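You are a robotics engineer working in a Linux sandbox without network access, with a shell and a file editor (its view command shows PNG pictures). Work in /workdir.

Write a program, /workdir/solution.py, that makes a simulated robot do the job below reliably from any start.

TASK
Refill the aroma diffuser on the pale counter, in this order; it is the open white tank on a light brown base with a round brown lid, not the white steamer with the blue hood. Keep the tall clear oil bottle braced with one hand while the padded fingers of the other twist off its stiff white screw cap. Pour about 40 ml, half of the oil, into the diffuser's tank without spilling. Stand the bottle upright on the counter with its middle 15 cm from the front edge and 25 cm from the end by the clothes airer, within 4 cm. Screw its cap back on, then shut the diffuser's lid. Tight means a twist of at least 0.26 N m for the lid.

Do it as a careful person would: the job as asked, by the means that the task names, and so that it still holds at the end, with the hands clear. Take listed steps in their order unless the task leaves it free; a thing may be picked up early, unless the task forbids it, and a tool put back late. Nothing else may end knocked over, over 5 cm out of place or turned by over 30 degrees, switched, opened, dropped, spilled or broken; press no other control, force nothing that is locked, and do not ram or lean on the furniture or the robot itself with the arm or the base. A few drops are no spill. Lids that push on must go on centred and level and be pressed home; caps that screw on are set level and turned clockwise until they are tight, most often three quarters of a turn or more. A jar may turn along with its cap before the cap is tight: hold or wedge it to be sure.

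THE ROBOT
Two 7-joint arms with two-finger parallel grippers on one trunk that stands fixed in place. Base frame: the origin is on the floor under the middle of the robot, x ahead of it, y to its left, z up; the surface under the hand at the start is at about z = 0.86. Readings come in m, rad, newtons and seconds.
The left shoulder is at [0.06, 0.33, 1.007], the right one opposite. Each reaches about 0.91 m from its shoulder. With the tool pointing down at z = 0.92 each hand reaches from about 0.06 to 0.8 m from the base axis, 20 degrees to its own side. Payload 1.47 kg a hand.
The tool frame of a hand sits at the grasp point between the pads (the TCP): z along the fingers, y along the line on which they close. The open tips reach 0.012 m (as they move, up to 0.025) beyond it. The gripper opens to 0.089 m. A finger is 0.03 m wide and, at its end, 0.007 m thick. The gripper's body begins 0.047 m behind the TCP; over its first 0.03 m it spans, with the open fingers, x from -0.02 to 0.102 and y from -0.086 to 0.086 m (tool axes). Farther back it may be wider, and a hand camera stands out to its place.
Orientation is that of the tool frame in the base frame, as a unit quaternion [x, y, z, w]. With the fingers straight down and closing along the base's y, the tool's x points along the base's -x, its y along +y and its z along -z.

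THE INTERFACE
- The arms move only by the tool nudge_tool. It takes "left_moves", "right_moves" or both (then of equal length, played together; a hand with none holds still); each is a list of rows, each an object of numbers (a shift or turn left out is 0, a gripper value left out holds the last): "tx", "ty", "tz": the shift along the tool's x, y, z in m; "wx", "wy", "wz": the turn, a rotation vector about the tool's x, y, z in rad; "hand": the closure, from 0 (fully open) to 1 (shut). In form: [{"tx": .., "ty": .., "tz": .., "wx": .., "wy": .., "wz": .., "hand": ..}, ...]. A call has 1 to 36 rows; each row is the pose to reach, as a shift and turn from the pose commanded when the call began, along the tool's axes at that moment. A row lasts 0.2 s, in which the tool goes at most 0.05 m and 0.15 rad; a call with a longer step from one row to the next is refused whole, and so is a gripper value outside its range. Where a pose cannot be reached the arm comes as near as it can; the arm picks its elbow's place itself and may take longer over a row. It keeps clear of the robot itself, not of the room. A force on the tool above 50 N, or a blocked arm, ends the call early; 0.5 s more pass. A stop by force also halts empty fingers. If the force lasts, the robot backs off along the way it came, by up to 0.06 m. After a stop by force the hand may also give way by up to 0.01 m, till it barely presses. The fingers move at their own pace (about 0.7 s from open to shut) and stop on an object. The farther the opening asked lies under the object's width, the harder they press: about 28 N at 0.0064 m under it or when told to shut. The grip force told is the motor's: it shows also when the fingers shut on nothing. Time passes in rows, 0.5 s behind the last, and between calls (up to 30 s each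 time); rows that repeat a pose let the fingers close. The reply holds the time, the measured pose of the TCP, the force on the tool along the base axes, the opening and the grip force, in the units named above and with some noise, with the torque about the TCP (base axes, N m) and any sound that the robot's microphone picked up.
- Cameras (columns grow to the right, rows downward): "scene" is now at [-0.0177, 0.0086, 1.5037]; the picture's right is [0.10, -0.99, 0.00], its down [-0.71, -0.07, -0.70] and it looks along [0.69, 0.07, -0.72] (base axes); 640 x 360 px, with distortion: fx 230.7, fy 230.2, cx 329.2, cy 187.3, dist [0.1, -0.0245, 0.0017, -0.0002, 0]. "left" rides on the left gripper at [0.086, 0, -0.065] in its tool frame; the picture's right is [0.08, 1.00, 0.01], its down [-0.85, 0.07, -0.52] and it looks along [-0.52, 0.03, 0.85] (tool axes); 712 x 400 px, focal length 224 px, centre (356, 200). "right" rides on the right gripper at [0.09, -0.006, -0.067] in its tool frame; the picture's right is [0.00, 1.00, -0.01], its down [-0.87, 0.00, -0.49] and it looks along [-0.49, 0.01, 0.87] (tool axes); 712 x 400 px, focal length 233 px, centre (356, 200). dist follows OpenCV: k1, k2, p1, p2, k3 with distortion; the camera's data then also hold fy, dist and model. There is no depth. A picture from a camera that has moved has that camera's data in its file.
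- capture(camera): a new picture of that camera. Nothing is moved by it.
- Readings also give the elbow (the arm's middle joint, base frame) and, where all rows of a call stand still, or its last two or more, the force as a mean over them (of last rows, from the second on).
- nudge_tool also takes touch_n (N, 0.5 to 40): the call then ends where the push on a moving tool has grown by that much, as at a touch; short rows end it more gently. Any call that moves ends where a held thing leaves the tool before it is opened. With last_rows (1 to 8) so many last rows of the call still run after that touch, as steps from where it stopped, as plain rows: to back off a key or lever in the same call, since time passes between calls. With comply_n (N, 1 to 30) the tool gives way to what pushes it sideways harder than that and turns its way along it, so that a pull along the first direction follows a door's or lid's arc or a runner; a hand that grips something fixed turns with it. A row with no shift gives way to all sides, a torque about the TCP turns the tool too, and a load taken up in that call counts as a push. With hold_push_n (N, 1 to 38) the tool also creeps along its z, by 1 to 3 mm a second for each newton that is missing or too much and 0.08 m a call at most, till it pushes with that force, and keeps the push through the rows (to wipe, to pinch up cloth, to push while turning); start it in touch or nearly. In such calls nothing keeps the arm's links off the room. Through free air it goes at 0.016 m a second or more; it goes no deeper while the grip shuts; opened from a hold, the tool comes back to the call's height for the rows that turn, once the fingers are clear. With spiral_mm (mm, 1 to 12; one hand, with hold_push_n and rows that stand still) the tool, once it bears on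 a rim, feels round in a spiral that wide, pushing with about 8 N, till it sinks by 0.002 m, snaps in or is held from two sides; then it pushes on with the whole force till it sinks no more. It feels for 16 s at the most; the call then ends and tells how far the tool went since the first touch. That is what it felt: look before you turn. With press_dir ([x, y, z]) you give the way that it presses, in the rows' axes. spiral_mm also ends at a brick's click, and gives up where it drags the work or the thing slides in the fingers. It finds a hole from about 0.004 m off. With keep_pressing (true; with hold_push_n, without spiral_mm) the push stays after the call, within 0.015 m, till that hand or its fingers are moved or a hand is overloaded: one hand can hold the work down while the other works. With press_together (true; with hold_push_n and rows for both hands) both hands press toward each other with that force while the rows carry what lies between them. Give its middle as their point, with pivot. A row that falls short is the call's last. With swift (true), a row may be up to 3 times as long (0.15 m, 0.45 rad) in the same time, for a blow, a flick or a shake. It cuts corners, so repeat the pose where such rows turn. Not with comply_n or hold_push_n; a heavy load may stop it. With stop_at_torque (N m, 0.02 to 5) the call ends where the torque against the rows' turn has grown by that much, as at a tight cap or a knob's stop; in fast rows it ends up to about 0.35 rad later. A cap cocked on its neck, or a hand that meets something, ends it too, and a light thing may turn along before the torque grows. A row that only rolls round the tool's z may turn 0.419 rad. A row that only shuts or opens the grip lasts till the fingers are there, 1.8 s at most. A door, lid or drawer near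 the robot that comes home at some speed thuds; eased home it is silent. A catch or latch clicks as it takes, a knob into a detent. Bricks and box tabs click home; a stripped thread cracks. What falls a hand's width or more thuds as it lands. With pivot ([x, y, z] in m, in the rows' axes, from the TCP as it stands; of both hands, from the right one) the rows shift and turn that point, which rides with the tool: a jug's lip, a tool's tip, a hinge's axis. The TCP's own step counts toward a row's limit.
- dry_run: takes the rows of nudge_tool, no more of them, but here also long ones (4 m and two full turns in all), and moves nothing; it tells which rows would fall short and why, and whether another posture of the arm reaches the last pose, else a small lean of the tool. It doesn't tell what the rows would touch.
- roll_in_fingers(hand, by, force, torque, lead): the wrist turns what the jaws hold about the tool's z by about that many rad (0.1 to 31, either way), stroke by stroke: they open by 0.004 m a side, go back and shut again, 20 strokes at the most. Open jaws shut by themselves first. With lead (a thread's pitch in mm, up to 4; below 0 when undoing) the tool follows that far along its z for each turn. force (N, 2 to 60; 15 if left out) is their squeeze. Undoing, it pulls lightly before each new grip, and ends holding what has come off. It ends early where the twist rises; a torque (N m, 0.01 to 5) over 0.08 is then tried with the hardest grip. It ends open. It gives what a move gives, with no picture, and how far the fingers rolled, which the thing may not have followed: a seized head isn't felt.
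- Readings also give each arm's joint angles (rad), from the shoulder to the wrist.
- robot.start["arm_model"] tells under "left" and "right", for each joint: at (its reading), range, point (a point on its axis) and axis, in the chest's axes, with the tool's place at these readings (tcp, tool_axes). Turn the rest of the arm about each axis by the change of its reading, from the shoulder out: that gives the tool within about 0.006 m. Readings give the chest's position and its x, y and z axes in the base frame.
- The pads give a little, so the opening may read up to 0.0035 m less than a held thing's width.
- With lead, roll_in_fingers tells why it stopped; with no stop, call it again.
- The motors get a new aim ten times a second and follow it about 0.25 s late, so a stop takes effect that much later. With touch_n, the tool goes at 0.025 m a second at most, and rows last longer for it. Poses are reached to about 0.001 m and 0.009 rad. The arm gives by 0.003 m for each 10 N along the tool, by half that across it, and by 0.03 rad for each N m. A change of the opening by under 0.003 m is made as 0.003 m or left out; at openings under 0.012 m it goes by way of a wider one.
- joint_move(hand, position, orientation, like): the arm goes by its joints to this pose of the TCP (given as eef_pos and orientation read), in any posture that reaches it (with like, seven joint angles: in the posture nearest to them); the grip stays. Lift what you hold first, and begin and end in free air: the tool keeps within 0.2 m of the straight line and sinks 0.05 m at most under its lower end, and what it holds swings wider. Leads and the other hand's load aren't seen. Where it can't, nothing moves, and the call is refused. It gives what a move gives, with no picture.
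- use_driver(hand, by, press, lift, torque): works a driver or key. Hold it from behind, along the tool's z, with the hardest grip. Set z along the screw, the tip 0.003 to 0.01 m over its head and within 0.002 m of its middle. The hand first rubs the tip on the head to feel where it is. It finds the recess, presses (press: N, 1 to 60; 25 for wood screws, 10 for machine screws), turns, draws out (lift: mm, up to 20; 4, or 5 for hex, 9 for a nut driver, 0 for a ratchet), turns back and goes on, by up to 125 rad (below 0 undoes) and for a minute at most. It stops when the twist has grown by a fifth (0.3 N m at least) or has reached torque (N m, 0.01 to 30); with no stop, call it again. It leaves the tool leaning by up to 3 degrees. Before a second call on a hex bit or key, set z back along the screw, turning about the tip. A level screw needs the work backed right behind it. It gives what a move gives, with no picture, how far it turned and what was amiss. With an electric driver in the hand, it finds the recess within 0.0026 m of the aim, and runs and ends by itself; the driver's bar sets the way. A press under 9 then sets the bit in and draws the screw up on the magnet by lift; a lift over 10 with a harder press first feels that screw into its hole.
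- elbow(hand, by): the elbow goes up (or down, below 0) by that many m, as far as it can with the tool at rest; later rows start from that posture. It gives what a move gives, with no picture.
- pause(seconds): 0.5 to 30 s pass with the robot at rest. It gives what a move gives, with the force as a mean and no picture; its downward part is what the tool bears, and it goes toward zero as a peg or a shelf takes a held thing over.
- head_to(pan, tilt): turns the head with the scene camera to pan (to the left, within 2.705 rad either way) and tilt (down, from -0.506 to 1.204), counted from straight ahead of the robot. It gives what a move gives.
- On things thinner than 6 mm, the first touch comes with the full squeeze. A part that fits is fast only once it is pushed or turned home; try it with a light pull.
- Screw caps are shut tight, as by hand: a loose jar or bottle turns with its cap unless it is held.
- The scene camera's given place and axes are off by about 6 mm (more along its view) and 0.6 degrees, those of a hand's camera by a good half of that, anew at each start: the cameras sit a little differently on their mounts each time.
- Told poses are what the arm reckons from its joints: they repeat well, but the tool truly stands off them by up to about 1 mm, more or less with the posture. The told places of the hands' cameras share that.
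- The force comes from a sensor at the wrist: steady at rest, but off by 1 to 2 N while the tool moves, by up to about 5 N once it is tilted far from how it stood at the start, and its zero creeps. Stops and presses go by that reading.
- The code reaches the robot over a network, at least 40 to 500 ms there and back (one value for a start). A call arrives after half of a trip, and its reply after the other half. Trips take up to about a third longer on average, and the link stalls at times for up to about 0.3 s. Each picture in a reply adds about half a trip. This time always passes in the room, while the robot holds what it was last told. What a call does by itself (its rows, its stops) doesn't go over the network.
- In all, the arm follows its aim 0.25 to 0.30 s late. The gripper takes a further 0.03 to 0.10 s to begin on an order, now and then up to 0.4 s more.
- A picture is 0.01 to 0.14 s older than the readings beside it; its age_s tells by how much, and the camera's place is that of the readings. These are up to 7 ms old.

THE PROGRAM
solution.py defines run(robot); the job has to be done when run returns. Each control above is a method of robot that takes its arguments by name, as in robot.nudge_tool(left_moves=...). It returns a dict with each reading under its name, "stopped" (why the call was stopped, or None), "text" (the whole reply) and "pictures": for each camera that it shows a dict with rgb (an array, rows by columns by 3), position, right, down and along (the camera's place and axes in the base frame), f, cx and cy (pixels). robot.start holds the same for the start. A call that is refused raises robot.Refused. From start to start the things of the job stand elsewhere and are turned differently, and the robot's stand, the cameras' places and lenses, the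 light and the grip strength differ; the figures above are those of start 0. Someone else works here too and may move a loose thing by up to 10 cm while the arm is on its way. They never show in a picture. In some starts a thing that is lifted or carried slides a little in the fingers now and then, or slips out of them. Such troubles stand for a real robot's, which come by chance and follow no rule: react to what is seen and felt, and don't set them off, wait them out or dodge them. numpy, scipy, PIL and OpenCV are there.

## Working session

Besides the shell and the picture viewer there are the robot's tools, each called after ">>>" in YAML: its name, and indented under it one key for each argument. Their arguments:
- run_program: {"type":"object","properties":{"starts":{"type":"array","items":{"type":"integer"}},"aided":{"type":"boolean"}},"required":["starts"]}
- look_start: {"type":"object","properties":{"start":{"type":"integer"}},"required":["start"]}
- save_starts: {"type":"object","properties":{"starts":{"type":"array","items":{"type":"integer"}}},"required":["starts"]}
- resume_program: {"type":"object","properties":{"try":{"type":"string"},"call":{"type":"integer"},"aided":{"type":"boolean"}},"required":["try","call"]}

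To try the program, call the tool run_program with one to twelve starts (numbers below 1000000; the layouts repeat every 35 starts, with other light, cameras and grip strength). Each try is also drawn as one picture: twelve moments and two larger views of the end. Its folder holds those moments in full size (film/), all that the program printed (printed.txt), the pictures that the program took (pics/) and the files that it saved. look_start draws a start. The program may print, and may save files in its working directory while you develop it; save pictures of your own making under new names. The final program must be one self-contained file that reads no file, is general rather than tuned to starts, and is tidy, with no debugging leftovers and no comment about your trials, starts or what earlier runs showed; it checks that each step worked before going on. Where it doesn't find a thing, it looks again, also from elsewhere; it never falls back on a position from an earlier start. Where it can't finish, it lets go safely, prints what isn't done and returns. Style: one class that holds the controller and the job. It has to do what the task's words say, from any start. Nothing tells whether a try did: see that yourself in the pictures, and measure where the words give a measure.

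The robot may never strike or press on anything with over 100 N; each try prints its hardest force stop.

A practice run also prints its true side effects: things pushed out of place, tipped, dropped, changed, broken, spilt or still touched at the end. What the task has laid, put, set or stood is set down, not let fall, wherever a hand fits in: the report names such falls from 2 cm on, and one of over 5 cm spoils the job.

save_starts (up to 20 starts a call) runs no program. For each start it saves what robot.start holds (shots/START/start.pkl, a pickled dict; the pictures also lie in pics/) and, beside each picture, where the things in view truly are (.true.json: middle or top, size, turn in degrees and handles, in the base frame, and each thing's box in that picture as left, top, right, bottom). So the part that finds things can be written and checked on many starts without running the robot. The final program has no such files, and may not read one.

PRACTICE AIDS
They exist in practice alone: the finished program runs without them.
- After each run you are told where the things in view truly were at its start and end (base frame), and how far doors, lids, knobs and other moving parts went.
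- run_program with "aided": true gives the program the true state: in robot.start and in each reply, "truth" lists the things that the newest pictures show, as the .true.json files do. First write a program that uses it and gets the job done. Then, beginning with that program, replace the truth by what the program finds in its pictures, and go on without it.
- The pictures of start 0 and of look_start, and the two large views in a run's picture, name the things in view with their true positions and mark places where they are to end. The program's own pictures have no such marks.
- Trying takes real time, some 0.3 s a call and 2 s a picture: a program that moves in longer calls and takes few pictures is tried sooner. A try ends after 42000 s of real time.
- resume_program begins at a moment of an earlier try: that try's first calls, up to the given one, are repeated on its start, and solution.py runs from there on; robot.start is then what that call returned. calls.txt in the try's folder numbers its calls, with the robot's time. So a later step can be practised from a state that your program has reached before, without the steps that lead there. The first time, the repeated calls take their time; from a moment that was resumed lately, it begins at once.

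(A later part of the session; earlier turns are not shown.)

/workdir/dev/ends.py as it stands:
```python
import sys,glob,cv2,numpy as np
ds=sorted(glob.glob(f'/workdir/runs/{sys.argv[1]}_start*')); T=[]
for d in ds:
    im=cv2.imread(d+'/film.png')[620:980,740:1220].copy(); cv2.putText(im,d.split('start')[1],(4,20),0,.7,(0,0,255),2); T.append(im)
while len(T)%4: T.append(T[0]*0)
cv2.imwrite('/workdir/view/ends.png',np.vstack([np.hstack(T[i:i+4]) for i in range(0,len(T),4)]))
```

>>> run_program:
  starts: [3152,3155,3158,3161,3164,3167,3170,3173,3176,3179,3182,3184]

```text
start 3152: the program ran to its end; ended at 222 s after 97 calls; force stops 0; side effects: none; picture: runs/037_start3152/film.png
truly, at the start (base frame, m): diffuser oil bottle middle [0.481, 0.069, 0.976], turned -76.0 degrees; aroma diffuser middle [0.681, 0.145, 0.927], turned -63.0 degrees; grooming counter middle [0.677, -0.951, 0.852], turned 97.0 degrees; aroma diffuser hood middle [0.755, 0.183, 1.04], turned to 95.0 degrees (shut 0.0, open 95.0); lid middle [0.481, 0.069, 1.071], turned -76.0 degrees; face steamer hood middle [0.643, -0.17, 1.04], turned to -0.0 degrees (shut 0.0, open 95.0); face steamer switch middle [0.575, -0.186, 0.895], slid to 0.0 (shut 0.0, open 0.014); nail polish bottle middle [0.393, -0.31, 0.905], turned -118.0 degrees; comb middle [0.499, 0.275, 0.871], turned -174.0 degrees; face steamer middle [0.643, -0.17, 0.927], turned -83.0 degrees; white hand cream pump bottle pump middle [0.691, 0.329, 1.037], slid to -0.0 (shut 0.0, open 0.014); aroma diffuser switch middle [0.623, 0.107, 0.895], slid to 0.0 (shut 0.0, open 0.014)
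truly, at the end (base frame, m): diffuser oil bottle middle [0.378, 0.171, 0.976], turned -84.0 degrees; aroma diffuser middle [0.681, 0.145, 0.927], turned -63.0 degrees; grooming counter middle [0.677, -0.951, 0.852], turned 97.0 degrees; aroma diffuser hood middle [0.68, 0.145, 1.008], turned to -0.0 degrees (shut 0.0, open 95.0); lid middle [0.378, 0.171, 1.071], turned 16.0 degrees; face steamer hood middle [0.643, -0.17, 1.04], turned to -0.0 degrees (shut 0.0, open 95.0); comb middle [0.499, 0.275, 0.871], turned -174.0 degrees; nail polish bottle middle [0.393, -0.31, 0.905], turned -118.0 degrees; face steamer switch middle [0.575, -0.186, 0.895], slid to 0.0 (shut 0.0, open 0.014); white hand cream pump bottle pump middle [0.691, 0.329, 1.037], slid to -0.0 (shut 0.0, open 0.014); face steamer middle [0.643, -0.17, 0.927], turned -83.0 degrees; nail tip holder middle [0.507, -0.389, 0.878], turned -96.0 degrees; hand cream pump bottle middle [0.697, 0.328, 0.94], turned -98.0 degrees; aroma diffuser switch middle [0.623, 0.107, 0.895], slid to 0.0 (shut 0.0, open 0.014); nail tip holder middle [0.432, -0.427, 0.878], turned -75.0 degrees; nail lamp timer button middle [0.623, -0.505, 0.959], slid to -0.0 (shut 0.0, open 0.003)
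truly, parts that move: aroma diffuser hood turns from 0 (shut) to 95 (open) degrees: 95 at the start, -0 to 95 on the way, -0 at the end; face steamer hood turns from 0 (shut) to 95 (open) degrees: -0 at the start, -0 to -0 on the way, -0 at the end; face steamer switch slides from 0 (shut) to 14 (open) mm: 0 at the start, 0 to 0 on the way, 0 at the end; white hand cream pump bottle pump slides from 0 (shut) to 14 (open) mm: -0 at the start, -0 to -0 on the way, -0 at the end; aroma diffuser switch slides from 0 (shut) to 14 (open) mm: 0 at the start, 0 to 0 on the way, 0 at the end; nail lamp timer button slides from 0 (shut) to 3 (open) mm: -0 at the start, -0 to -0 on the way, -0 at the end
Done; about 39 ml of oil are left in the bottle.

start 3155: the program ran to its end; ended at 285 s after 113 calls; force stops 0; side effects: none; picture: runs/037_start3155/film.png
truly, at the start (base frame, m): diffuser oil bottle middle [0.493, -0.089, 0.958], turned 76.0 degrees; aroma diffuser middle [0.636, -0.034, 0.909], turned -68.0 degrees; grooming counter middle [0.51, -1.037, 0.834], turned 88.0 degrees; aroma diffuser hood middle [0.713, -0.002, 1.022], turned to 95.0 degrees (shut 0.0, open 95.0); lid middle [0.493, -0.089, 1.053], turned 76.0 degrees; face steamer hood middle [0.594, -0.259, 1.022], turned to -0.0 degrees (shut 0.0, open 95.0); comb middle [0.501, 0.26, 0.853], turned 139.0 degrees; aroma diffuser switch middle [0.575, -0.067, 0.878], slid to 0.0 (shut 0.0, open 0.014); white hand cream pump bottle pump middle [0.719, 0.235, 1.019], slid to -0.0 (shut 0.0, open 0.014); face steamer switch middle [0.525, -0.265, 0.878], slid to 0.0 (shut 0.0, open 0.014); nail polish bottle middle [0.324, -0.378, 0.888], turned -141.0 degrees; face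 steamer middle [0.594, -0.259, 0.909], turned -92.0 degrees
truly, at the end (base frame, m): diffuser oil bottle middle [0.387, 0.105, 0.958], turned 91.0 degrees; aroma diffuser middle [0.636, -0.034, 0.909], turned -68.0 degrees; grooming counter middle [0.51, -1.037, 0.834], turned 88.0 degrees; aroma diffuser hood middle [0.635, -0.034, 0.991], turned to -0.0 degrees (shut 0.0, open 95.0); lid middle [0.387, 0.105, 1.053], turned 179.0 degrees; face steamer hood middle [0.594, -0.259, 1.022], turned to -0.0 degrees (shut 0.0, open 95.0); comb middle [0.501, 0.26, 0.853], turned 139.0 degrees; nail polish bottle middle [0.324, -0.378, 0.888], turned -141.0 degrees; face steamer switch middle [0.525, -0.265, 0.878], slid to 0.0 (shut 0.0, open 0.014); white hand cream pump bottle pump middle [0.719, 0.235, 1.019], slid to -0.0 (shut 0.0, open 0.014); face steamer middle [0.594, -0.259, 0.909], turned -92.0 degrees; nail tip holder middle [0.347, -0.482, 0.861], turned -84.0 degrees; hand cream pump bottle middle [0.722, 0.23, 0.923], turned -153.0 degrees; aroma diffuser switch middle [0.575, -0.067, 0.878], slid to 0.0 (shut 0.0, open 0.014); nail lamp timer button middle [0.524, -0.588, 0.941], slid to -0.0 (shut 0.0, open 0.003); nail tip holder middle [0.402, -0.547, 0.861], turned -131.0 degrees
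truly, parts that move: aroma diffuser hood turns from 0 (shut) to 95 (open) degrees: 95 at the start, -0 to 95 on the way, -0 at the end; face steamer hood turns from 0 (shut) to 95 (open) degrees: -0 at the start, -0 to -0 on the way, -0 at the end; aroma diffuser switch slides from 0 (shut) to 14 (open) mm: 0 at the start, 0 to 0 on the way, 0 at the end; white hand cream pump bottle pump slides from 0 (shut) to 14 (open) mm: -0 at the start, -0 to -0 on the way, -0 at the end; face steamer switch slides from 0 (shut) to 14 (open) mm: 0 at the start, 0 to 0 on the way, 0 at the end; nail lamp timer button slides from 0 (shut) to 3 (open) mm: -0 at the start, -0 to -0 on the way, -0 at the end
Done; about 41 ml of oil are left in the bottle.

start 3158: the program ran to its end; ended at 251 s after 109 calls; force stops 0; side effects: none; picture: runs/037_start3158/film.png
truly, at the start (base frame, m): diffuser oil bottle middle [0.489, -0.084, 0.971], turned 41.0 degrees; aroma diffuser middle [0.763, 0.024, 0.922], turned 28.0 degrees; grooming counter middle [0.599, -1.061, 0.847], turned 93.0 degrees; aroma diffuser hood middle [0.726, 0.094, 1.037], turned to 90.3 degrees (shut 0.0, open 95.0); lid middle [0.489, -0.084, 1.067], turned 108.0 degrees; face steamer hood middle [0.614, -0.279, 1.035], turned to -0.0 degrees (shut 0.0, open 95.0); comb middle [0.417, 0.202, 0.867], turned -170.0 degrees; face steamer switch middle [0.545, -0.291, 0.891], slid to 0.0 (shut 0.0, open 0.014); white hand cream pump bottle pump middle [0.703, 0.228, 1.032], slid to -0.0 (shut 0.0, open 0.014); nail polish bottle middle [0.36, -0.417, 0.901], turned -127.0 degrees; face steamer middle [0.614, -0.279, 0.922], turned -87.0 degrees
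truly, at the end (base frame, m): diffuser oil bottle middle [0.376, 0.077, 0.971], turned 4.0 degrees; aroma diffuser middle [0.763, 0.024, 0.922], turned 28.0 degrees; grooming counter middle [0.599, -1.061, 0.847], turned 93.0 degrees; aroma diffuser hood middle [0.763, 0.024, 1.004], turned to -0.0 degrees (shut 0.0, open 95.0); lid middle [0.376, 0.077, 1.066], turned -20.0 degrees; face steamer hood middle [0.614, -0.279, 1.035], turned to -0.0 degrees (shut 0.0, open 95.0); comb middle [0.417, 0.202, 0.867], turned -170.0 degrees; nail polish bottle middle [0.36, -0.417, 0.901], turned -127.0 degrees; face steamer switch middle [0.545, -0.291, 0.891], slid to 0.0 (shut 0.0, open 0.014); white hand cream pump bottle pump middle [0.703, 0.228, 1.032], slid to -0.0 (shut 0.0, open 0.014); face steamer middle [0.614, -0.279, 0.922], turned -87.0 degrees; nail tip holder middle [0.387, -0.522, 0.874], turned -79.0 degrees; hand cream pump bottle middle [0.709, 0.229, 0.936], turned -81.0 degrees; nail tip holder middle [0.477, -0.534, 0.874], turned -102.0 degrees; nail lamp timer button middle [0.573, -0.612, 0.955], slid to -0.0 (shut 0.0, open 0.003); nail lamp middle [0.61, -0.56, 0.909], turned -87.0 degrees
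truly, parts that move: aroma diffuser hood turns from 0 (shut) to 95 (open) degrees: 90.3 at the start, -0 to 90.4 on the way, -0 at the end; face steamer hood turns from 0 (shut) to 95 (open) degrees: -0 at the start, -0 to -0 on the way, -0 at the end; face steamer switch slides from 0 (shut) to 14 (open) mm: 0 at the start, 0 to 0 on the way, 0 at the end; white hand cream pump bottle pump slides from 0 (shut) to 14 (open) mm: -0 at the start, -0 to -0 on the way, -0 at the end; nail lamp timer button slides from 0 (shut) to 3 (open) mm: -0 at the start, -0 to -0 on the way, -0 at the end; aroma diffuser switch slides from 0 (shut) to 14 (open) mm: 0 at the start, 0 to 0 on the way, 0 at the end
Done; about 40 ml of oil are left in the bottle.

start 3161: the program ran to its end; ended at 239 s after 110 calls; force stops 0; side effects: none; picture: runs/037_start3161/film.png
truly, at the start (base frame, m): diffuser oil bottle middle [0.461, -0.083, 0.971], turned 8.0 degrees; aroma diffuser middle [0.661, -0.026, 0.922], turned 14.0 degrees; grooming counter middle [0.537, -1.03, 0.847], turned 92.0 degrees; aroma diffuser hood middle [0.64, 0.055, 1.035], turned to 95.0 degrees (shut 0.0, open 95.0); lid middle [0.461, -0.083, 1.066], turned 71.0 degrees; face steamer hood middle [0.574, -0.249, 1.035], turned to -0.0 degrees (shut 0.0, open 95.0)
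truly, at the end (base frame, m): diffuser oil bottle middle [0.345, 0.116, 0.971], turned 5.0 degrees; aroma diffuser middle [0.661, -0.026, 0.922], turned 14.0 degrees; grooming counter middle [0.537, -1.03, 0.847], turned 92.0 degrees; aroma diffuser hood middle [0.661, -0.026, 1.003], turned to -0.0 degrees (shut 0.0, open 95.0); lid middle [0.345, 0.116, 1.066], turned -19.0 degrees; face steamer hood middle [0.574, -0.249, 1.035], turned to -0.0 degrees (shut 0.0, open 95.0); comb middle [0.484, 0.236, 0.866], turned 139.0 degrees; face steamer switch middle [0.505, -0.259, 0.89], slid to 0.0 (shut 0.0, open 0.014); nail polish bottle middle [0.317, -0.388, 0.9], turned -136.0 degrees; white hand cream pump bottle pump middle [0.683, 0.26, 1.032], slid to -0.0 (shut 0.0, open 0.014); face steamer middle [0.574, -0.249, 0.922], turned -88.0 degrees; nail tip holder middle [0.407, -0.431, 0.873], turned -77.0 degrees; nail tip holder middle [0.341, -0.485, 0.873], turned -80.0 degrees; hand cream pump bottle middle [0.688, 0.256, 0.935], turned -125.0 degrees; nail lamp middle [0.562, -0.529, 0.908], turned -88.0 degrees; travel lavender oil bottle middle [0.653, 0.282, 1.443], turned -118.0 degrees
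truly, parts that move: aroma diffuser hood turns from 0 (shut) to 95 (open) degrees: 95 at the start, -0 to 95 on the way, -0 at the end; face steamer hood turns from 0 (shut) to 95 (open) degrees: -0 at the start, -0 to -0 on the way, -0 at the end; face steamer switch slides from 0 (shut) to 14 (open) mm: 0 at the start, 0 to 0 on the way, 0 at the end; nail lamp timer button slides from 0 (shut) to 3 (open) mm: -0 at the start, -0 to -0 on the way, -0 at the end; white hand cream pump bottle pump slides from 0 (shut) to 14 (open) mm: -0 at the start, -0 to -0 on the way, -0 at the end; aroma diffuser switch slides from 0 (shut) to 14 (open) mm: 0 at the start, 0 to 0 on the way, 0 at the end
Done; about 40 ml of oil are left in the bottle.

start 3164: the program ran to its end; ended at 238 s after 110 calls; force stops 0; side effects: none; picture: runs/037_start3164/film.png
truly, at the start (base frame, m): diffuser oil bottle middle [0.588, -0.09, 0.959], turned -89.0 degrees; aroma diffuser middle [0.667, 0.083, 0.91], turned -138.0 degrees; grooming counter middle [0.666, -1.018, 0.835], turned 92.0 degrees; aroma diffuser hood middle [0.723, 0.021, 1.023], turned to 95.0 degrees (shut 0.0, open 95.0); lid middle [0.588, -0.09, 1.054], turned -89.0 degrees; face steamer hood middle [0.699, -0.237, 1.023], turned to -0.0 degrees (shut 0.0, open 95.0); nail polish bottle middle [0.428, -0.355, 0.888], turned -89.0 degrees; aroma diffuser switch middle [0.614, 0.129, 0.878], slid to 0.0 (shut 0.0, open 0.014)
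truly, at the end (base frame, m): diffuser oil bottle middle [0.472, 0.101, 0.959], turned -83.0 degrees; aroma diffuser middle [0.667, 0.083, 0.91], turned -138.0 degrees; grooming counter middle [0.666, -1.018, 0.835], turned 92.0 degrees; aroma diffuser hood middle [0.667, 0.084, 0.991], turned to -0.0 degrees (shut 0.0, open 95.0); lid middle [0.472, 0.101, 1.054], turned 0.0 degrees; face steamer hood middle [0.699, -0.237, 1.023], turned to -0.0 degrees (shut 0.0, open 95.0); comb middle [0.552, 0.303, 0.854], turned 161.0 degrees; nail polish bottle middle [0.428, -0.355, 0.888], turned -89.0 degrees; face steamer switch middle [0.63, -0.247, 0.878], slid to 0.0 (shut 0.0, open 0.014); white hand cream pump bottle pump middle [0.789, 0.25, 1.02], slid to -0.0 (shut 0.0, open 0.014); face steamer middle [0.699, -0.237, 0.91], turned -88.0 degrees; nail tip holder middle [0.467, -0.475, 0.861], turned -80.0 degrees; nail tip holder middle [0.565, -0.472, 0.861], turned -96.0 degrees; hand cream pump bottle middle [0.795, 0.25, 0.923], turned -89.0 degrees; nail lamp middle [0.688, -0.517, 0.896], turned -88.0 degrees; aroma diffuser cord middle [0.837, 0.022, 0.892]
truly, parts that move: aroma diffuser hood turns from 0 (shut) to 95 (open) degrees: 95 at the start, -0 to 95 on the way, -0 at the end; face steamer hood turns from 0 (shut) to 95 (open) degrees: -0 at the start, -0 to -0 on the way, -0 at the end; aroma diffuser switch slides from 0 (shut) to 14 (open) mm: 0 at the start, 0 to 0 on the way, 0 at the end; face steamer switch slides from 0 (shut) to 14 (open) mm: 0 at the start, 0 to 0 on the way, 0 at the end; nail lamp timer button slides from 0 (shut) to 3 (open) mm: -0 at the start, -0 to -0 on the way, -0 at the end; white hand cream pump bottle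 pump slides from 0 (shut) to 14 (open) mm: -0 at the start, -0 to -0 on the way, -0 at the end
Done; about 39 ml of oil are left in the bottle.

start 3167: the program ran to its end; ended at 298 s after 113 calls; force stops 0; side effects: none; picture: runs/037_start3167/film.png
truly, at the start (base frame, m): diffuser oil bottle middle [0.545, -0.036, 0.964], turned -5.0 degrees; aroma diffuser middle [0.708, 0.049, 0.915], turned -108.0 degrees; grooming counter middle [0.621, -0.985, 0.84], turned 92.0 degrees; aroma diffuser hood middle [0.788, 0.023, 1.028], turned to 95.0 degrees (shut 0.0, open 95.0); lid middle [0.545, -0.036, 1.059], turned 13.0 degrees; comb middle [0.565, 0.249, 0.86], turned -152.0 degrees; aroma diffuser switch middle [0.64, 0.062, 0.884], slid to 0.0 (shut 0.0, open 0.014); white hand cream pump bottle pump middle [0.745, 0.303, 1.025], slid to -0.0 (shut 0.0, open 0.014)
truly, at the end (base frame, m): diffuser oil bottle middle [0.415, 0.147, 0.964], turned 3.0 degrees; aroma diffuser middle [0.708, 0.049, 0.915], turned -108.0 degrees; grooming counter middle [0.621, -0.985, 0.84], turned 92.0 degrees; aroma diffuser hood middle [0.708, 0.049, 0.997], turned to -0.0 degrees (shut 0.0, open 95.0); lid middle [0.415, 0.147, 1.059], turned 127.0 degrees; face steamer hood middle [0.648, -0.203, 1.028], turned to -0.0 degrees (shut 0.0, open 95.0); comb middle [0.565, 0.249, 0.86], turned -152.0 degrees; nail polish bottle middle [0.396, -0.339, 0.894], turned -63.0 degrees; face steamer switch middle [0.58, -0.214, 0.884], slid to 0.0 (shut 0.0, open 0.014); white hand cream pump bottle pump middle [0.745, 0.303, 1.025], slid to -0.0 (shut 0.0, open 0.014); face steamer middle [0.648, -0.203, 0.915], turned -88.0 degrees;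 nail tip holder middle [0.507, -0.417, 0.867], turned -110.0 degrees; aroma diffuser switch middle [0.64, 0.062, 0.884], slid to 0.0 (shut 0.0, open 0.014); nail tip holder middle [0.418, -0.443, 0.867], turned -80.0 degrees; hand cream pump bottle middle [0.751, 0.303, 0.929], turned -92.0 degrees; nail lamp timer button middle [0.602, -0.535, 0.948], slid to -0.0 (shut 0.0, open 0.003)
truly, parts that move: aroma diffuser hood turns from 0 (shut) to 95 (open) degrees: 95 at the start, -0 to 95 on the way, -0 at the end; aroma diffuser switch slides from 0 (shut) to 14 (open) mm: 0 at the start, 0 to 0 on the way, 0 at the end; white hand cream pump bottle pump slides from 0 (shut) to 14 (open) mm: -0 at the start, -0 to -0 on the way, -0 at the end; face steamer hood turns from 0 (shut) to 95 (open) degrees: -0 at the start, -0 to -0 on the way, -0 at the end; face steamer switch slides from 0 (shut) to 14 (open) mm: 0 at the start, 0 to 0 on the way, 0 at the end; nail lamp timer button slides from 0 (shut) to 3 (open) mm: -0 at the start, -0 to -0 on the way, -0 at the end
Done; about 38 ml of oil are left in the bottle.

start 3170: the program ran to its end; ended at 245 s after 98 calls; force stops 0; side effects: none; picture: runs/037_start3170/film.png
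truly, at the start (base frame, m): diffuser oil bottle middle [0.511, -0.101, 0.961], turned 155.0 degrees; aroma diffuser middle [0.686, -0.082, 0.912], turned 164.0 degrees; grooming counter middle [0.47, -1.13, 0.837], turned 85.0 degrees; aroma diffuser hood middle [0.664, -0.16, 1.026], turned to 92.8 degrees (shut 0.0, open 95.0); lid middle [0.511, -0.101, 1.057], turned -174.0 degrees; comb middle [0.498, 0.157, 0.857], turned 149.0 degrees; face steamer hood middle [0.604, -0.359, 1.025], turned to -0.0 degrees (shut 0.0, open 95.0); white hand cream pump bottle pump middle [0.764, 0.106, 1.022], slid to -0.0 (shut 0.0, open 0.014); face toner bottle middle [0.746, 0.095, 1.469], turned -101.0 degrees; day cream pump bottle middle [0.747, 0.016, 1.458], turned -110.0 degrees
truly, at the end (base frame, m): diffuser oil bottle middle [0.424, 0.023, 0.961], turned -180.0 degrees; aroma diffuser middle [0.686, -0.082, 0.912], turned 164.0 degrees; grooming counter middle [0.47, -1.13, 0.837], turned 85.0 degrees; aroma diffuser hood middle [0.687, -0.081, 0.994], turned to -0.0 degrees (shut 0.0, open 95.0); lid middle [0.424, 0.023, 1.056], turned -76.0 degrees; face steamer hood middle [0.604, -0.359, 1.025], turned to -0.0 degrees (shut 0.0, open 95.0); comb middle [0.498, 0.157, 0.857], turned 149.0 degrees; nail polish bottle middle [0.332, -0.461, 0.891], turned -173.0 degrees; face steamer switch middle [0.535, -0.36, 0.881], slid to 0.0 (shut 0.0, open 0.014); white hand cream pump bottle pump middle [0.764, 0.106, 1.022], slid to -0.0 (shut 0.0, open 0.014); face steamer middle [0.604, -0.359, 0.912], turned -95.0 degrees; nail tip holder middle [0.442, -0.527, 0.864], turned -87.0 degrees; aroma diffuser switch middle [0.697, -0.013, 0.881], slid to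 0.0 (shut 0.0, open 0.014); nail tip holder middle [0.343, -0.565, 0.864], turned -87.0 degrees; hand cream pump bottle middle [0.77, 0.105, 0.926], turned -106.0 degrees; nail lamp middle [0.558, -0.636, 0.899], turned -95.0 degrees
truly, parts that move: aroma diffuser hood turns from 0 (shut) to 95 (open) degrees: 92.8 at the start, -0 to 92.8 on the way, -0 at the end; face steamer hood turns from 0 (shut) to 95 (open) degrees: -0 at the start, -0 to -0 on the way, -0 at the end; white hand cream pump bottle pump slides from 0 (shut) to 14 (open) mm: -0 at the start, -0 to -0 on the way, -0 at the end; face steamer switch slides from 0 (shut) to 14 (open) mm: 0 at the start, 0 to 0 on the way, 0 at the end; nail lamp timer button slides from 0 (shut) to 3 (open) mm: -0 at the start, -0 to -0 on the way, -0 at the end; aroma diffuser switch slides from 0 (shut) to 14 (open) mm: 0 at the start, 0 to 0 on the way, 0 at the end
Done; about 38 ml of oil are left in the bottle.

start 3173: the program ran to its end; ended at 248 s after 113 calls; force stops 0; side effects: none; picture: runs/037_start3173/film.png
truly, at the start (base frame, m): diffuser oil bottle middle [0.488, -0.146, 0.959], turned 64.0 degrees; aroma diffuser middle [0.662, -0.048, 0.91], turned -127.0 degrees; grooming counter middle [0.548, -1.094, 0.835], turned 89.0 degrees; aroma diffuser hood middle [0.729, -0.098, 1.023], turned to 95.0 degrees (shut 0.0, open 95.0); lid middle [0.488, -0.146, 1.054], turned 64.0 degrees
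truly, at the end (base frame, m): 
truly, parts that move: aroma diffuser hood turns from 0 (shut) to 95 (open) degrees: 95 at the start, 95 to 95 on the way, 95 at the end; face steamer hood turns from 0 (shut) to 95 (open) degrees: -0 at the start, -0 to -0 on the way, -0 at the end; face steamer switch slides from 0 (shut) to 14 (open) mm: 0 at the start, 0 to 0 on the way, 0 at the end; nail lamp timer button slides from 0 (shut) to 3 (open) mm: -0 at the start, -0 to -0 on the way, -0 at the end
Done; about 43 ml of oil are left in the bottle.

start 3176: the program ran to its end; ended at 256 s after 107 calls; force stops 0; side effects: none; picture: runs/037_start3176/film.png
truly, at the start (base frame, m): diffuser oil bottle middle [0.463, -0.192, 0.976], turned 106.0 degrees; aroma diffuser middle [0.762, -0.086, 0.927], turned -177.0 degrees; grooming counter middle [0.469, -1.129, 0.852], turned 87.0 degrees; aroma diffuser hood middle [0.766, -0.17, 1.04], turned to 95.0 degrees (shut 0.0, open 95.0); lid middle [0.463, -0.192, 1.072], turned -169.0 degrees; face steamer hood middle [0.575, -0.354, 1.04], turned to -0.0 degrees (shut 0.0, open 95.0); comb middle [0.506, 0.155, 0.872], turned 28.0 degrees; white hand cream pump bottle pump middle [0.727, 0.137, 1.037], slid to -0.0 (shut 0.0, open 0.014); face steamer switch middle [0.506, -0.358, 0.896], slid to 0.0 (shut 0.0, open 0.014); nail polish bottle middle [0.305, -0.462, 0.906], turned -170.0 degrees; face steamer middle [0.575, -0.354, 0.927], turned -93.0 degrees
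truly, at the end (base frame, m): diffuser oil bottle middle [0.38, 0.023, 0.976], turned 95.0 degrees; aroma diffuser middle [0.761, -0.092, 0.927], turned 176.0 degrees; grooming counter middle [0.469, -1.129, 0.852], turned 87.0 degrees; aroma diffuser hood middle [0.761, -0.092, 1.009], turned to -0.0 degrees (shut 0.0, open 95.0); lid middle [0.38, 0.023, 1.071], turned 102.0 degrees; face steamer hood middle [0.575, -0.354, 1.04], turned to -0.0 degrees (shut 0.0, open 95.0); comb middle [0.506, 0.155, 0.872], turned 28.0 degrees; nail polish bottle middle [0.305, -0.462, 0.906], turned -170.0 degrees; face steamer switch middle [0.506, -0.358, 0.896], slid to 0.0 (shut 0.0, open 0.014); white hand cream pump bottle pump middle [0.727, 0.137, 1.037], slid to -0.0 (shut 0.0, open 0.014); face steamer middle [0.575, -0.354, 0.927], turned -93.0 degrees; nail tip holder middle [0.389, -0.538, 0.879], turned -107.0 degrees; nail tip holder middle [0.322, -0.57, 0.879], turned -85.0 degrees; hand cream pump bottle middle [0.732, 0.133, 0.941], turned -133.0 degrees; nail lamp timer button middle [0.496, -0.68, 0.959], slid to -0.0 (shut 0.0, open 0.003); nail lamp middle [0.539, -0.633, 0.914], turned -93.0 degrees
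truly, parts that move: aroma diffuser hood turns from 0 (shut) to 95 (open) degrees: 95 at the start, -0 to 95 on the way, -0 at the end; face steamer hood turns from 0 (shut) to 95 (open) degrees: -0 at the start, -0 to -0 on the way, -0 at the end; white hand cream pump bottle pump slides from 0 (shut) to 14 (open) mm: -0 at the start, -0 to -0 on the way, -0 at the end; face steamer switch slides from 0 (shut) to 14 (open) mm: 0 at the start, 0 to 0 on the way, 0 at the end; nail lamp timer button slides from 0 (shut) to 3 (open) mm: -0 at the start, -0 to -0 on the way, -0 at the end; aroma diffuser switch slides from 0 (shut) to 14 (open) mm: 0 at the start, 0 to 0 on the way, 0 at the end
Done; about 40 ml of oil are left in the bottle.

start 3179: the program ran to its end; ended at 275 s after 106 calls; force stops 0; side effects: none; picture: runs/037_start3179/film.png
truly, at the start (base frame, m): diffuser oil bottle middle [0.472, -0.08, 0.959], turned -19.0 degrees; aroma diffuser middle [0.709, -0.001, 0.91], turned 43.0 degrees; grooming counter middle [0.488, -1.086, 0.835], turned 88.0 degrees; aroma diffuser hood middle [0.652, 0.06, 1.022], turned to 95.0 degrees (shut 0.0, open 95.0); lid middle [0.472, -0.08, 1.054], turned 16.0 degrees; face steamer hood middle [0.579, -0.309, 1.023], turned to -0.0 degrees (shut 0.0, open 95.0); day cream pump bottle middle [0.701, 0.073, 1.455], turned -107.0 degrees
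truly, at the end (base frame, m): diffuser oil bottle middle [0.373, 0.06, 0.959], turned 7.0 degrees; aroma diffuser middle [0.709, -0.001, 0.91], turned 43.0 degrees; grooming counter middle [0.488, -1.086, 0.835], turned 88.0 degrees; aroma diffuser hood middle [0.709, -0.001, 0.991], turned to -0.0 degrees (shut 0.0, open 95.0); lid middle [0.373, 0.06, 1.054], turned 102.0 degrees; face steamer hood middle [0.579, -0.309, 1.023], turned to -0.0 degrees (shut 0.0, open 95.0); comb middle [0.53, 0.199, 0.854], turned 147.0 degrees; nail polish bottle middle [0.304, -0.427, 0.888], turned -130.0 degrees; face steamer switch middle [0.51, -0.314, 0.878], slid to 0.0 (shut 0.0, open 0.014); white hand cream pump bottle pump middle [0.705, 0.185, 1.019], slid to -0.0 (shut 0.0, open 0.014); face steamer middle [0.579, -0.309, 0.91], turned -92.0 degrees; hand cream pump bottle middle [0.709, 0.18, 0.923], turned -138.0 degrees; nail tip holder middle [0.33, -0.529, 0.861], turned -84.0 degrees; nail tip holder middle [0.391, -0.581, 0.861], turned -114.0 degrees; nail lamp middle [0.548, -0.588, 0.896], turned -92.0 degrees; aroma diffuser cord middle [0.749, 0.033, 0.916]
truly, parts that move: aroma diffuser hood turns from 0 (shut) to 95 (open) degrees: 95 at the start, -0 to 95 on the way, -0 at the end; face steamer hood turns from 0 (shut) to 95 (open) degrees: -0 at the start, -0 to -0 on the way, -0 at the end; face steamer switch slides from 0 (shut) to 14 (open) mm: 0 at the start, 0 to 0 on the way, 0 at the end; nail lamp timer button slides from 0 (shut) to 3 (open) mm: -0 at the start, -0 to -0 on the way, -0 at the end; white hand cream pump bottle pump slides from 0 (shut) to 14 (open) mm: -0 at the start, -0 to -0 on the way, -0 at the end; aroma diffuser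 switch slides from 0 (shut) to 14 (open) mm: 0 at the start, 0 to 0 on the way, 0 at the end
Done; about 41 ml of oil are left in the bottle.

start 3182: the program ran to its end; ended at 226 s after 99 calls; force stops 0; side effects: none; picture: runs/037_start3182/film.png
truly, at the start (base frame, m): diffuser oil bottle middle [0.506, -0.12, 0.974], turned -154.0 degrees; aroma diffuser middle [0.717, 0.032, 0.925], turned -43.0 degrees; grooming counter middle [0.616, -1.037, 0.85], turned 94.0 degrees; aroma diffuser hood middle [0.774, 0.093, 1.038], turned to 95.0 degrees (shut 0.0, open 95.0); lid middle [0.506, -0.12, 1.069], turned -154.0 degrees; comb middle [0.415, 0.238, 0.87], turned -162.0 degrees; white hand cream pump bottle pump middle [0.72, 0.241, 1.035], slid to -0.0 (shut 0.0, open 0.014); face steamer hood middle [0.628, -0.255, 1.038], turned to -0.0 degrees (shut 0.0, open 95.0)
truly, at the end (base frame, m): diffuser oil bottle middle [0.392, 0.1, 0.974], turned -174.0 degrees; aroma diffuser middle [0.717, 0.032, 0.925], turned -43.0 degrees; grooming counter middle [0.616, -1.037, 0.85], turned 94.0 degrees; aroma diffuser hood middle [0.717, 0.031, 1.006], turned to -0.0 degrees (shut 0.0, open 95.0); lid middle [0.392, 0.1, 1.069], turned -59.0 degrees; face steamer hood middle [0.628, -0.255, 1.038], turned to -0.0 degrees (shut 0.0, open 95.0); comb middle [0.415, 0.238, 0.87], turned -162.0 degrees; face steamer switch middle [0.56, -0.267, 0.893], slid to 0.0 (shut 0.0, open 0.014); nail polish bottle middle [0.357, -0.39, 0.903], turned -61.0 degrees; white hand cream pump bottle pump middle [0.72, 0.241, 1.035], slid to -0.0 (shut 0.0, open 0.014); face steamer middle [0.629, -0.255, 0.925], turned -86.0 degrees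; hand cream pump bottle middle [0.725, 0.237, 0.938], turned -125.0 degrees; nail tip holder middle [0.403, -0.5, 0.876], turned -78.0 degrees; nail tip holder middle [0.49, -0.504, 0.876], turned -86.0 degrees; nail lamp timer button middle [0.589, -0.588, 0.957], slid to -0.0 (shut 0.0, open 0.003); nail lamp middle [0.626, -0.536, 0.911], turned -86.0 degrees
truly, parts that move: aroma diffuser hood turns from 0 (shut) to 95 (open) degrees: 95 at the start, -0 to 95 on the way, -0 at the end; white hand cream pump bottle pump slides from 0 (shut) to 14 (open) mm: -0 at the start, -0 to -0 on the way, -0 at the end; face steamer hood turns from 0 (shut) to 95 (open) degrees: -0 at the start, -0 to -0 on the way, -0 at the end; face steamer switch slides from 0 (shut) to 14 (open) mm: 0 at the start, 0 to 0 on the way, 0 at the end; nail lamp timer button slides from 0 (shut) to 3 (open) mm: -0 at the start, -0 to -0 on the way, -0 at the end; aroma diffuser switch slides from 0 (shut) to 14 (open) mm: 0 at the start, 0 to 0 on the way, 0 at the end
Done; about 42 ml of oil are left in the bottle.

start 3184: the program ran to its end; ended at 228 s after 94 calls; force stops 0; side effects: none; picture: runs/037_start3184/film.png
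truly, at the start (base frame, m): diffuser oil bottle middle [0.483, -0.016, 0.972], turned -63.0 degrees; aroma diffuser middle [0.783, 0.047, 0.923], turned 112.0 degrees; grooming counter middle [0.514, -1.023, 0.848], turned 88.0 degrees; aroma diffuser hood middle [0.705, 0.016, 1.036], turned to 95.0 degrees (shut 0.0, open 95.0); lid middle [0.483, -0.016, 1.068], turned 21.0 degrees; face steamer hood middle [0.603, -0.246, 1.036], turned to -0.0 degrees (shut 0.0, open 95.0); comb middle [0.533, 0.194, 0.867], turned 111.0 degrees
truly, at the end (base frame, m): diffuser oil bottle middle [0.402, 0.129, 0.972], turned -90.0 degrees; aroma diffuser middle [0.783, 0.047, 0.923], turned 112.0 degrees; grooming counter middle [0.514, -1.023, 0.848], turned 88.0 degrees; aroma diffuser hood middle [0.784, 0.047, 1.004], turned to -0.0 degrees (shut 0.0, open 95.0); lid middle [0.402, 0.129, 1.067], turned -71.0 degrees; face steamer hood middle [0.603, -0.246, 1.036], turned to -0.0 degrees (shut 0.0, open 95.0); comb middle [0.533, 0.194, 0.867], turned 111.0 degrees; face steamer switch middle [0.534, -0.251, 0.891], slid to 0.0 (shut 0.0, open 0.014); nail polish bottle middle [0.319, -0.367, 0.901], turned -81.0 degrees; white hand cream pump bottle pump middle [0.743, 0.237, 1.033], slid to -0.0 (shut 0.0, open 0.014); face steamer middle [0.603, -0.246, 0.923], turned -92.0 degrees; nail tip holder middle [0.429, -0.452, 0.874], turned -108.0 degrees; nail tip holder middle [0.354, -0.467, 0.874], turned -84.0 degrees; hand cream pump bottle middle [0.747, 0.233, 0.936], turned -138.0 degrees; nail lamp timer button middle [0.531, -0.573, 0.955], slid to -0.0 (shut 0.0, open 0.003); nail lamp middle [0.572, -0.525, 0.909], turned -92.0 degrees
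truly, parts that move: aroma diffuser hood turns from 0 (shut) to 95 (open) degrees: 95 at the start, -0 to 95 on the way, -0 at the end; face steamer hood turns from 0 (shut) to 95 (open) degrees: -0 at the start, -0 to -0 on the way, -0 at the end; face steamer switch slides from 0 (shut) to 14 (open) mm: 0 at the start, 0 to 0 on the way, 0 at the end; nail lamp timer button slides from 0 (shut) to 3 (open) mm: -0 at the start, -0 to -0 on the way, -0 at the end; white hand cream pump bottle pump slides from 0 (shut) to 14 (open) mm: -0 at the start, -0 to -0 on the way, -0 at the end
Done; about 36 ml of oil are left in the bottle.
```

```bash
cd /workdir; cmp solution.py dev/v037.py && echo same; python dev/ends.py 037; cat dev/place.py; python dev/place.py <<EOF
3152 0.378 0.171 0.677 -0.951 97
3155 0.387 0.105 0.51 -1.037 88
3158 0.376 0.077 0.599 -1.061 93
3161 0.345 0.116 0.537 -1.03 92
3164 0.472 0.101 0.666 -1.018 92
3167 0.415 0.147 0.621 -0.985 92
3170 0.424 0.023 0.47 -1.13 85
3176 0.38 0.023 0.469 -1.129 87
3179 0.373 0.06 0.488 -1.086 88
3182 0.392 0.1 0.616 -1.037 94
3184 0.402 0.129 0.514 -1.023 88
EOF
```

```text
same
import sys,numpy as np
# lines: start bx by cx cy yaw
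for l in sys.stdin:
    s,bx,by,cx,cy,a=map(float,l.split()); a=np.radians(a); d=np.array([bx-cx,by-cy])
    print(int(s),'from end %.3f from front %.3f'%(1.4-d@[np.cos(a),np.sin(a)],.31+d@[np.sin(a),-np.cos(a)]))
3152 from end 0.250 from front 0.150
3155 from end 0.263 from front 0.147
3158 from end 0.252 from front 0.147
3161 from end 0.248 from front 0.158
3164 from end 0.275 from front 0.155
3167 from end 0.262 from front 0.144
3170 from end 0.255 from front 0.164
3176 from end 0.254 from front 0.161
3179 from end 0.259 from front 0.155
3182 from end 0.250 from front 0.166
3184 from end 0.253 from front 0.158
```

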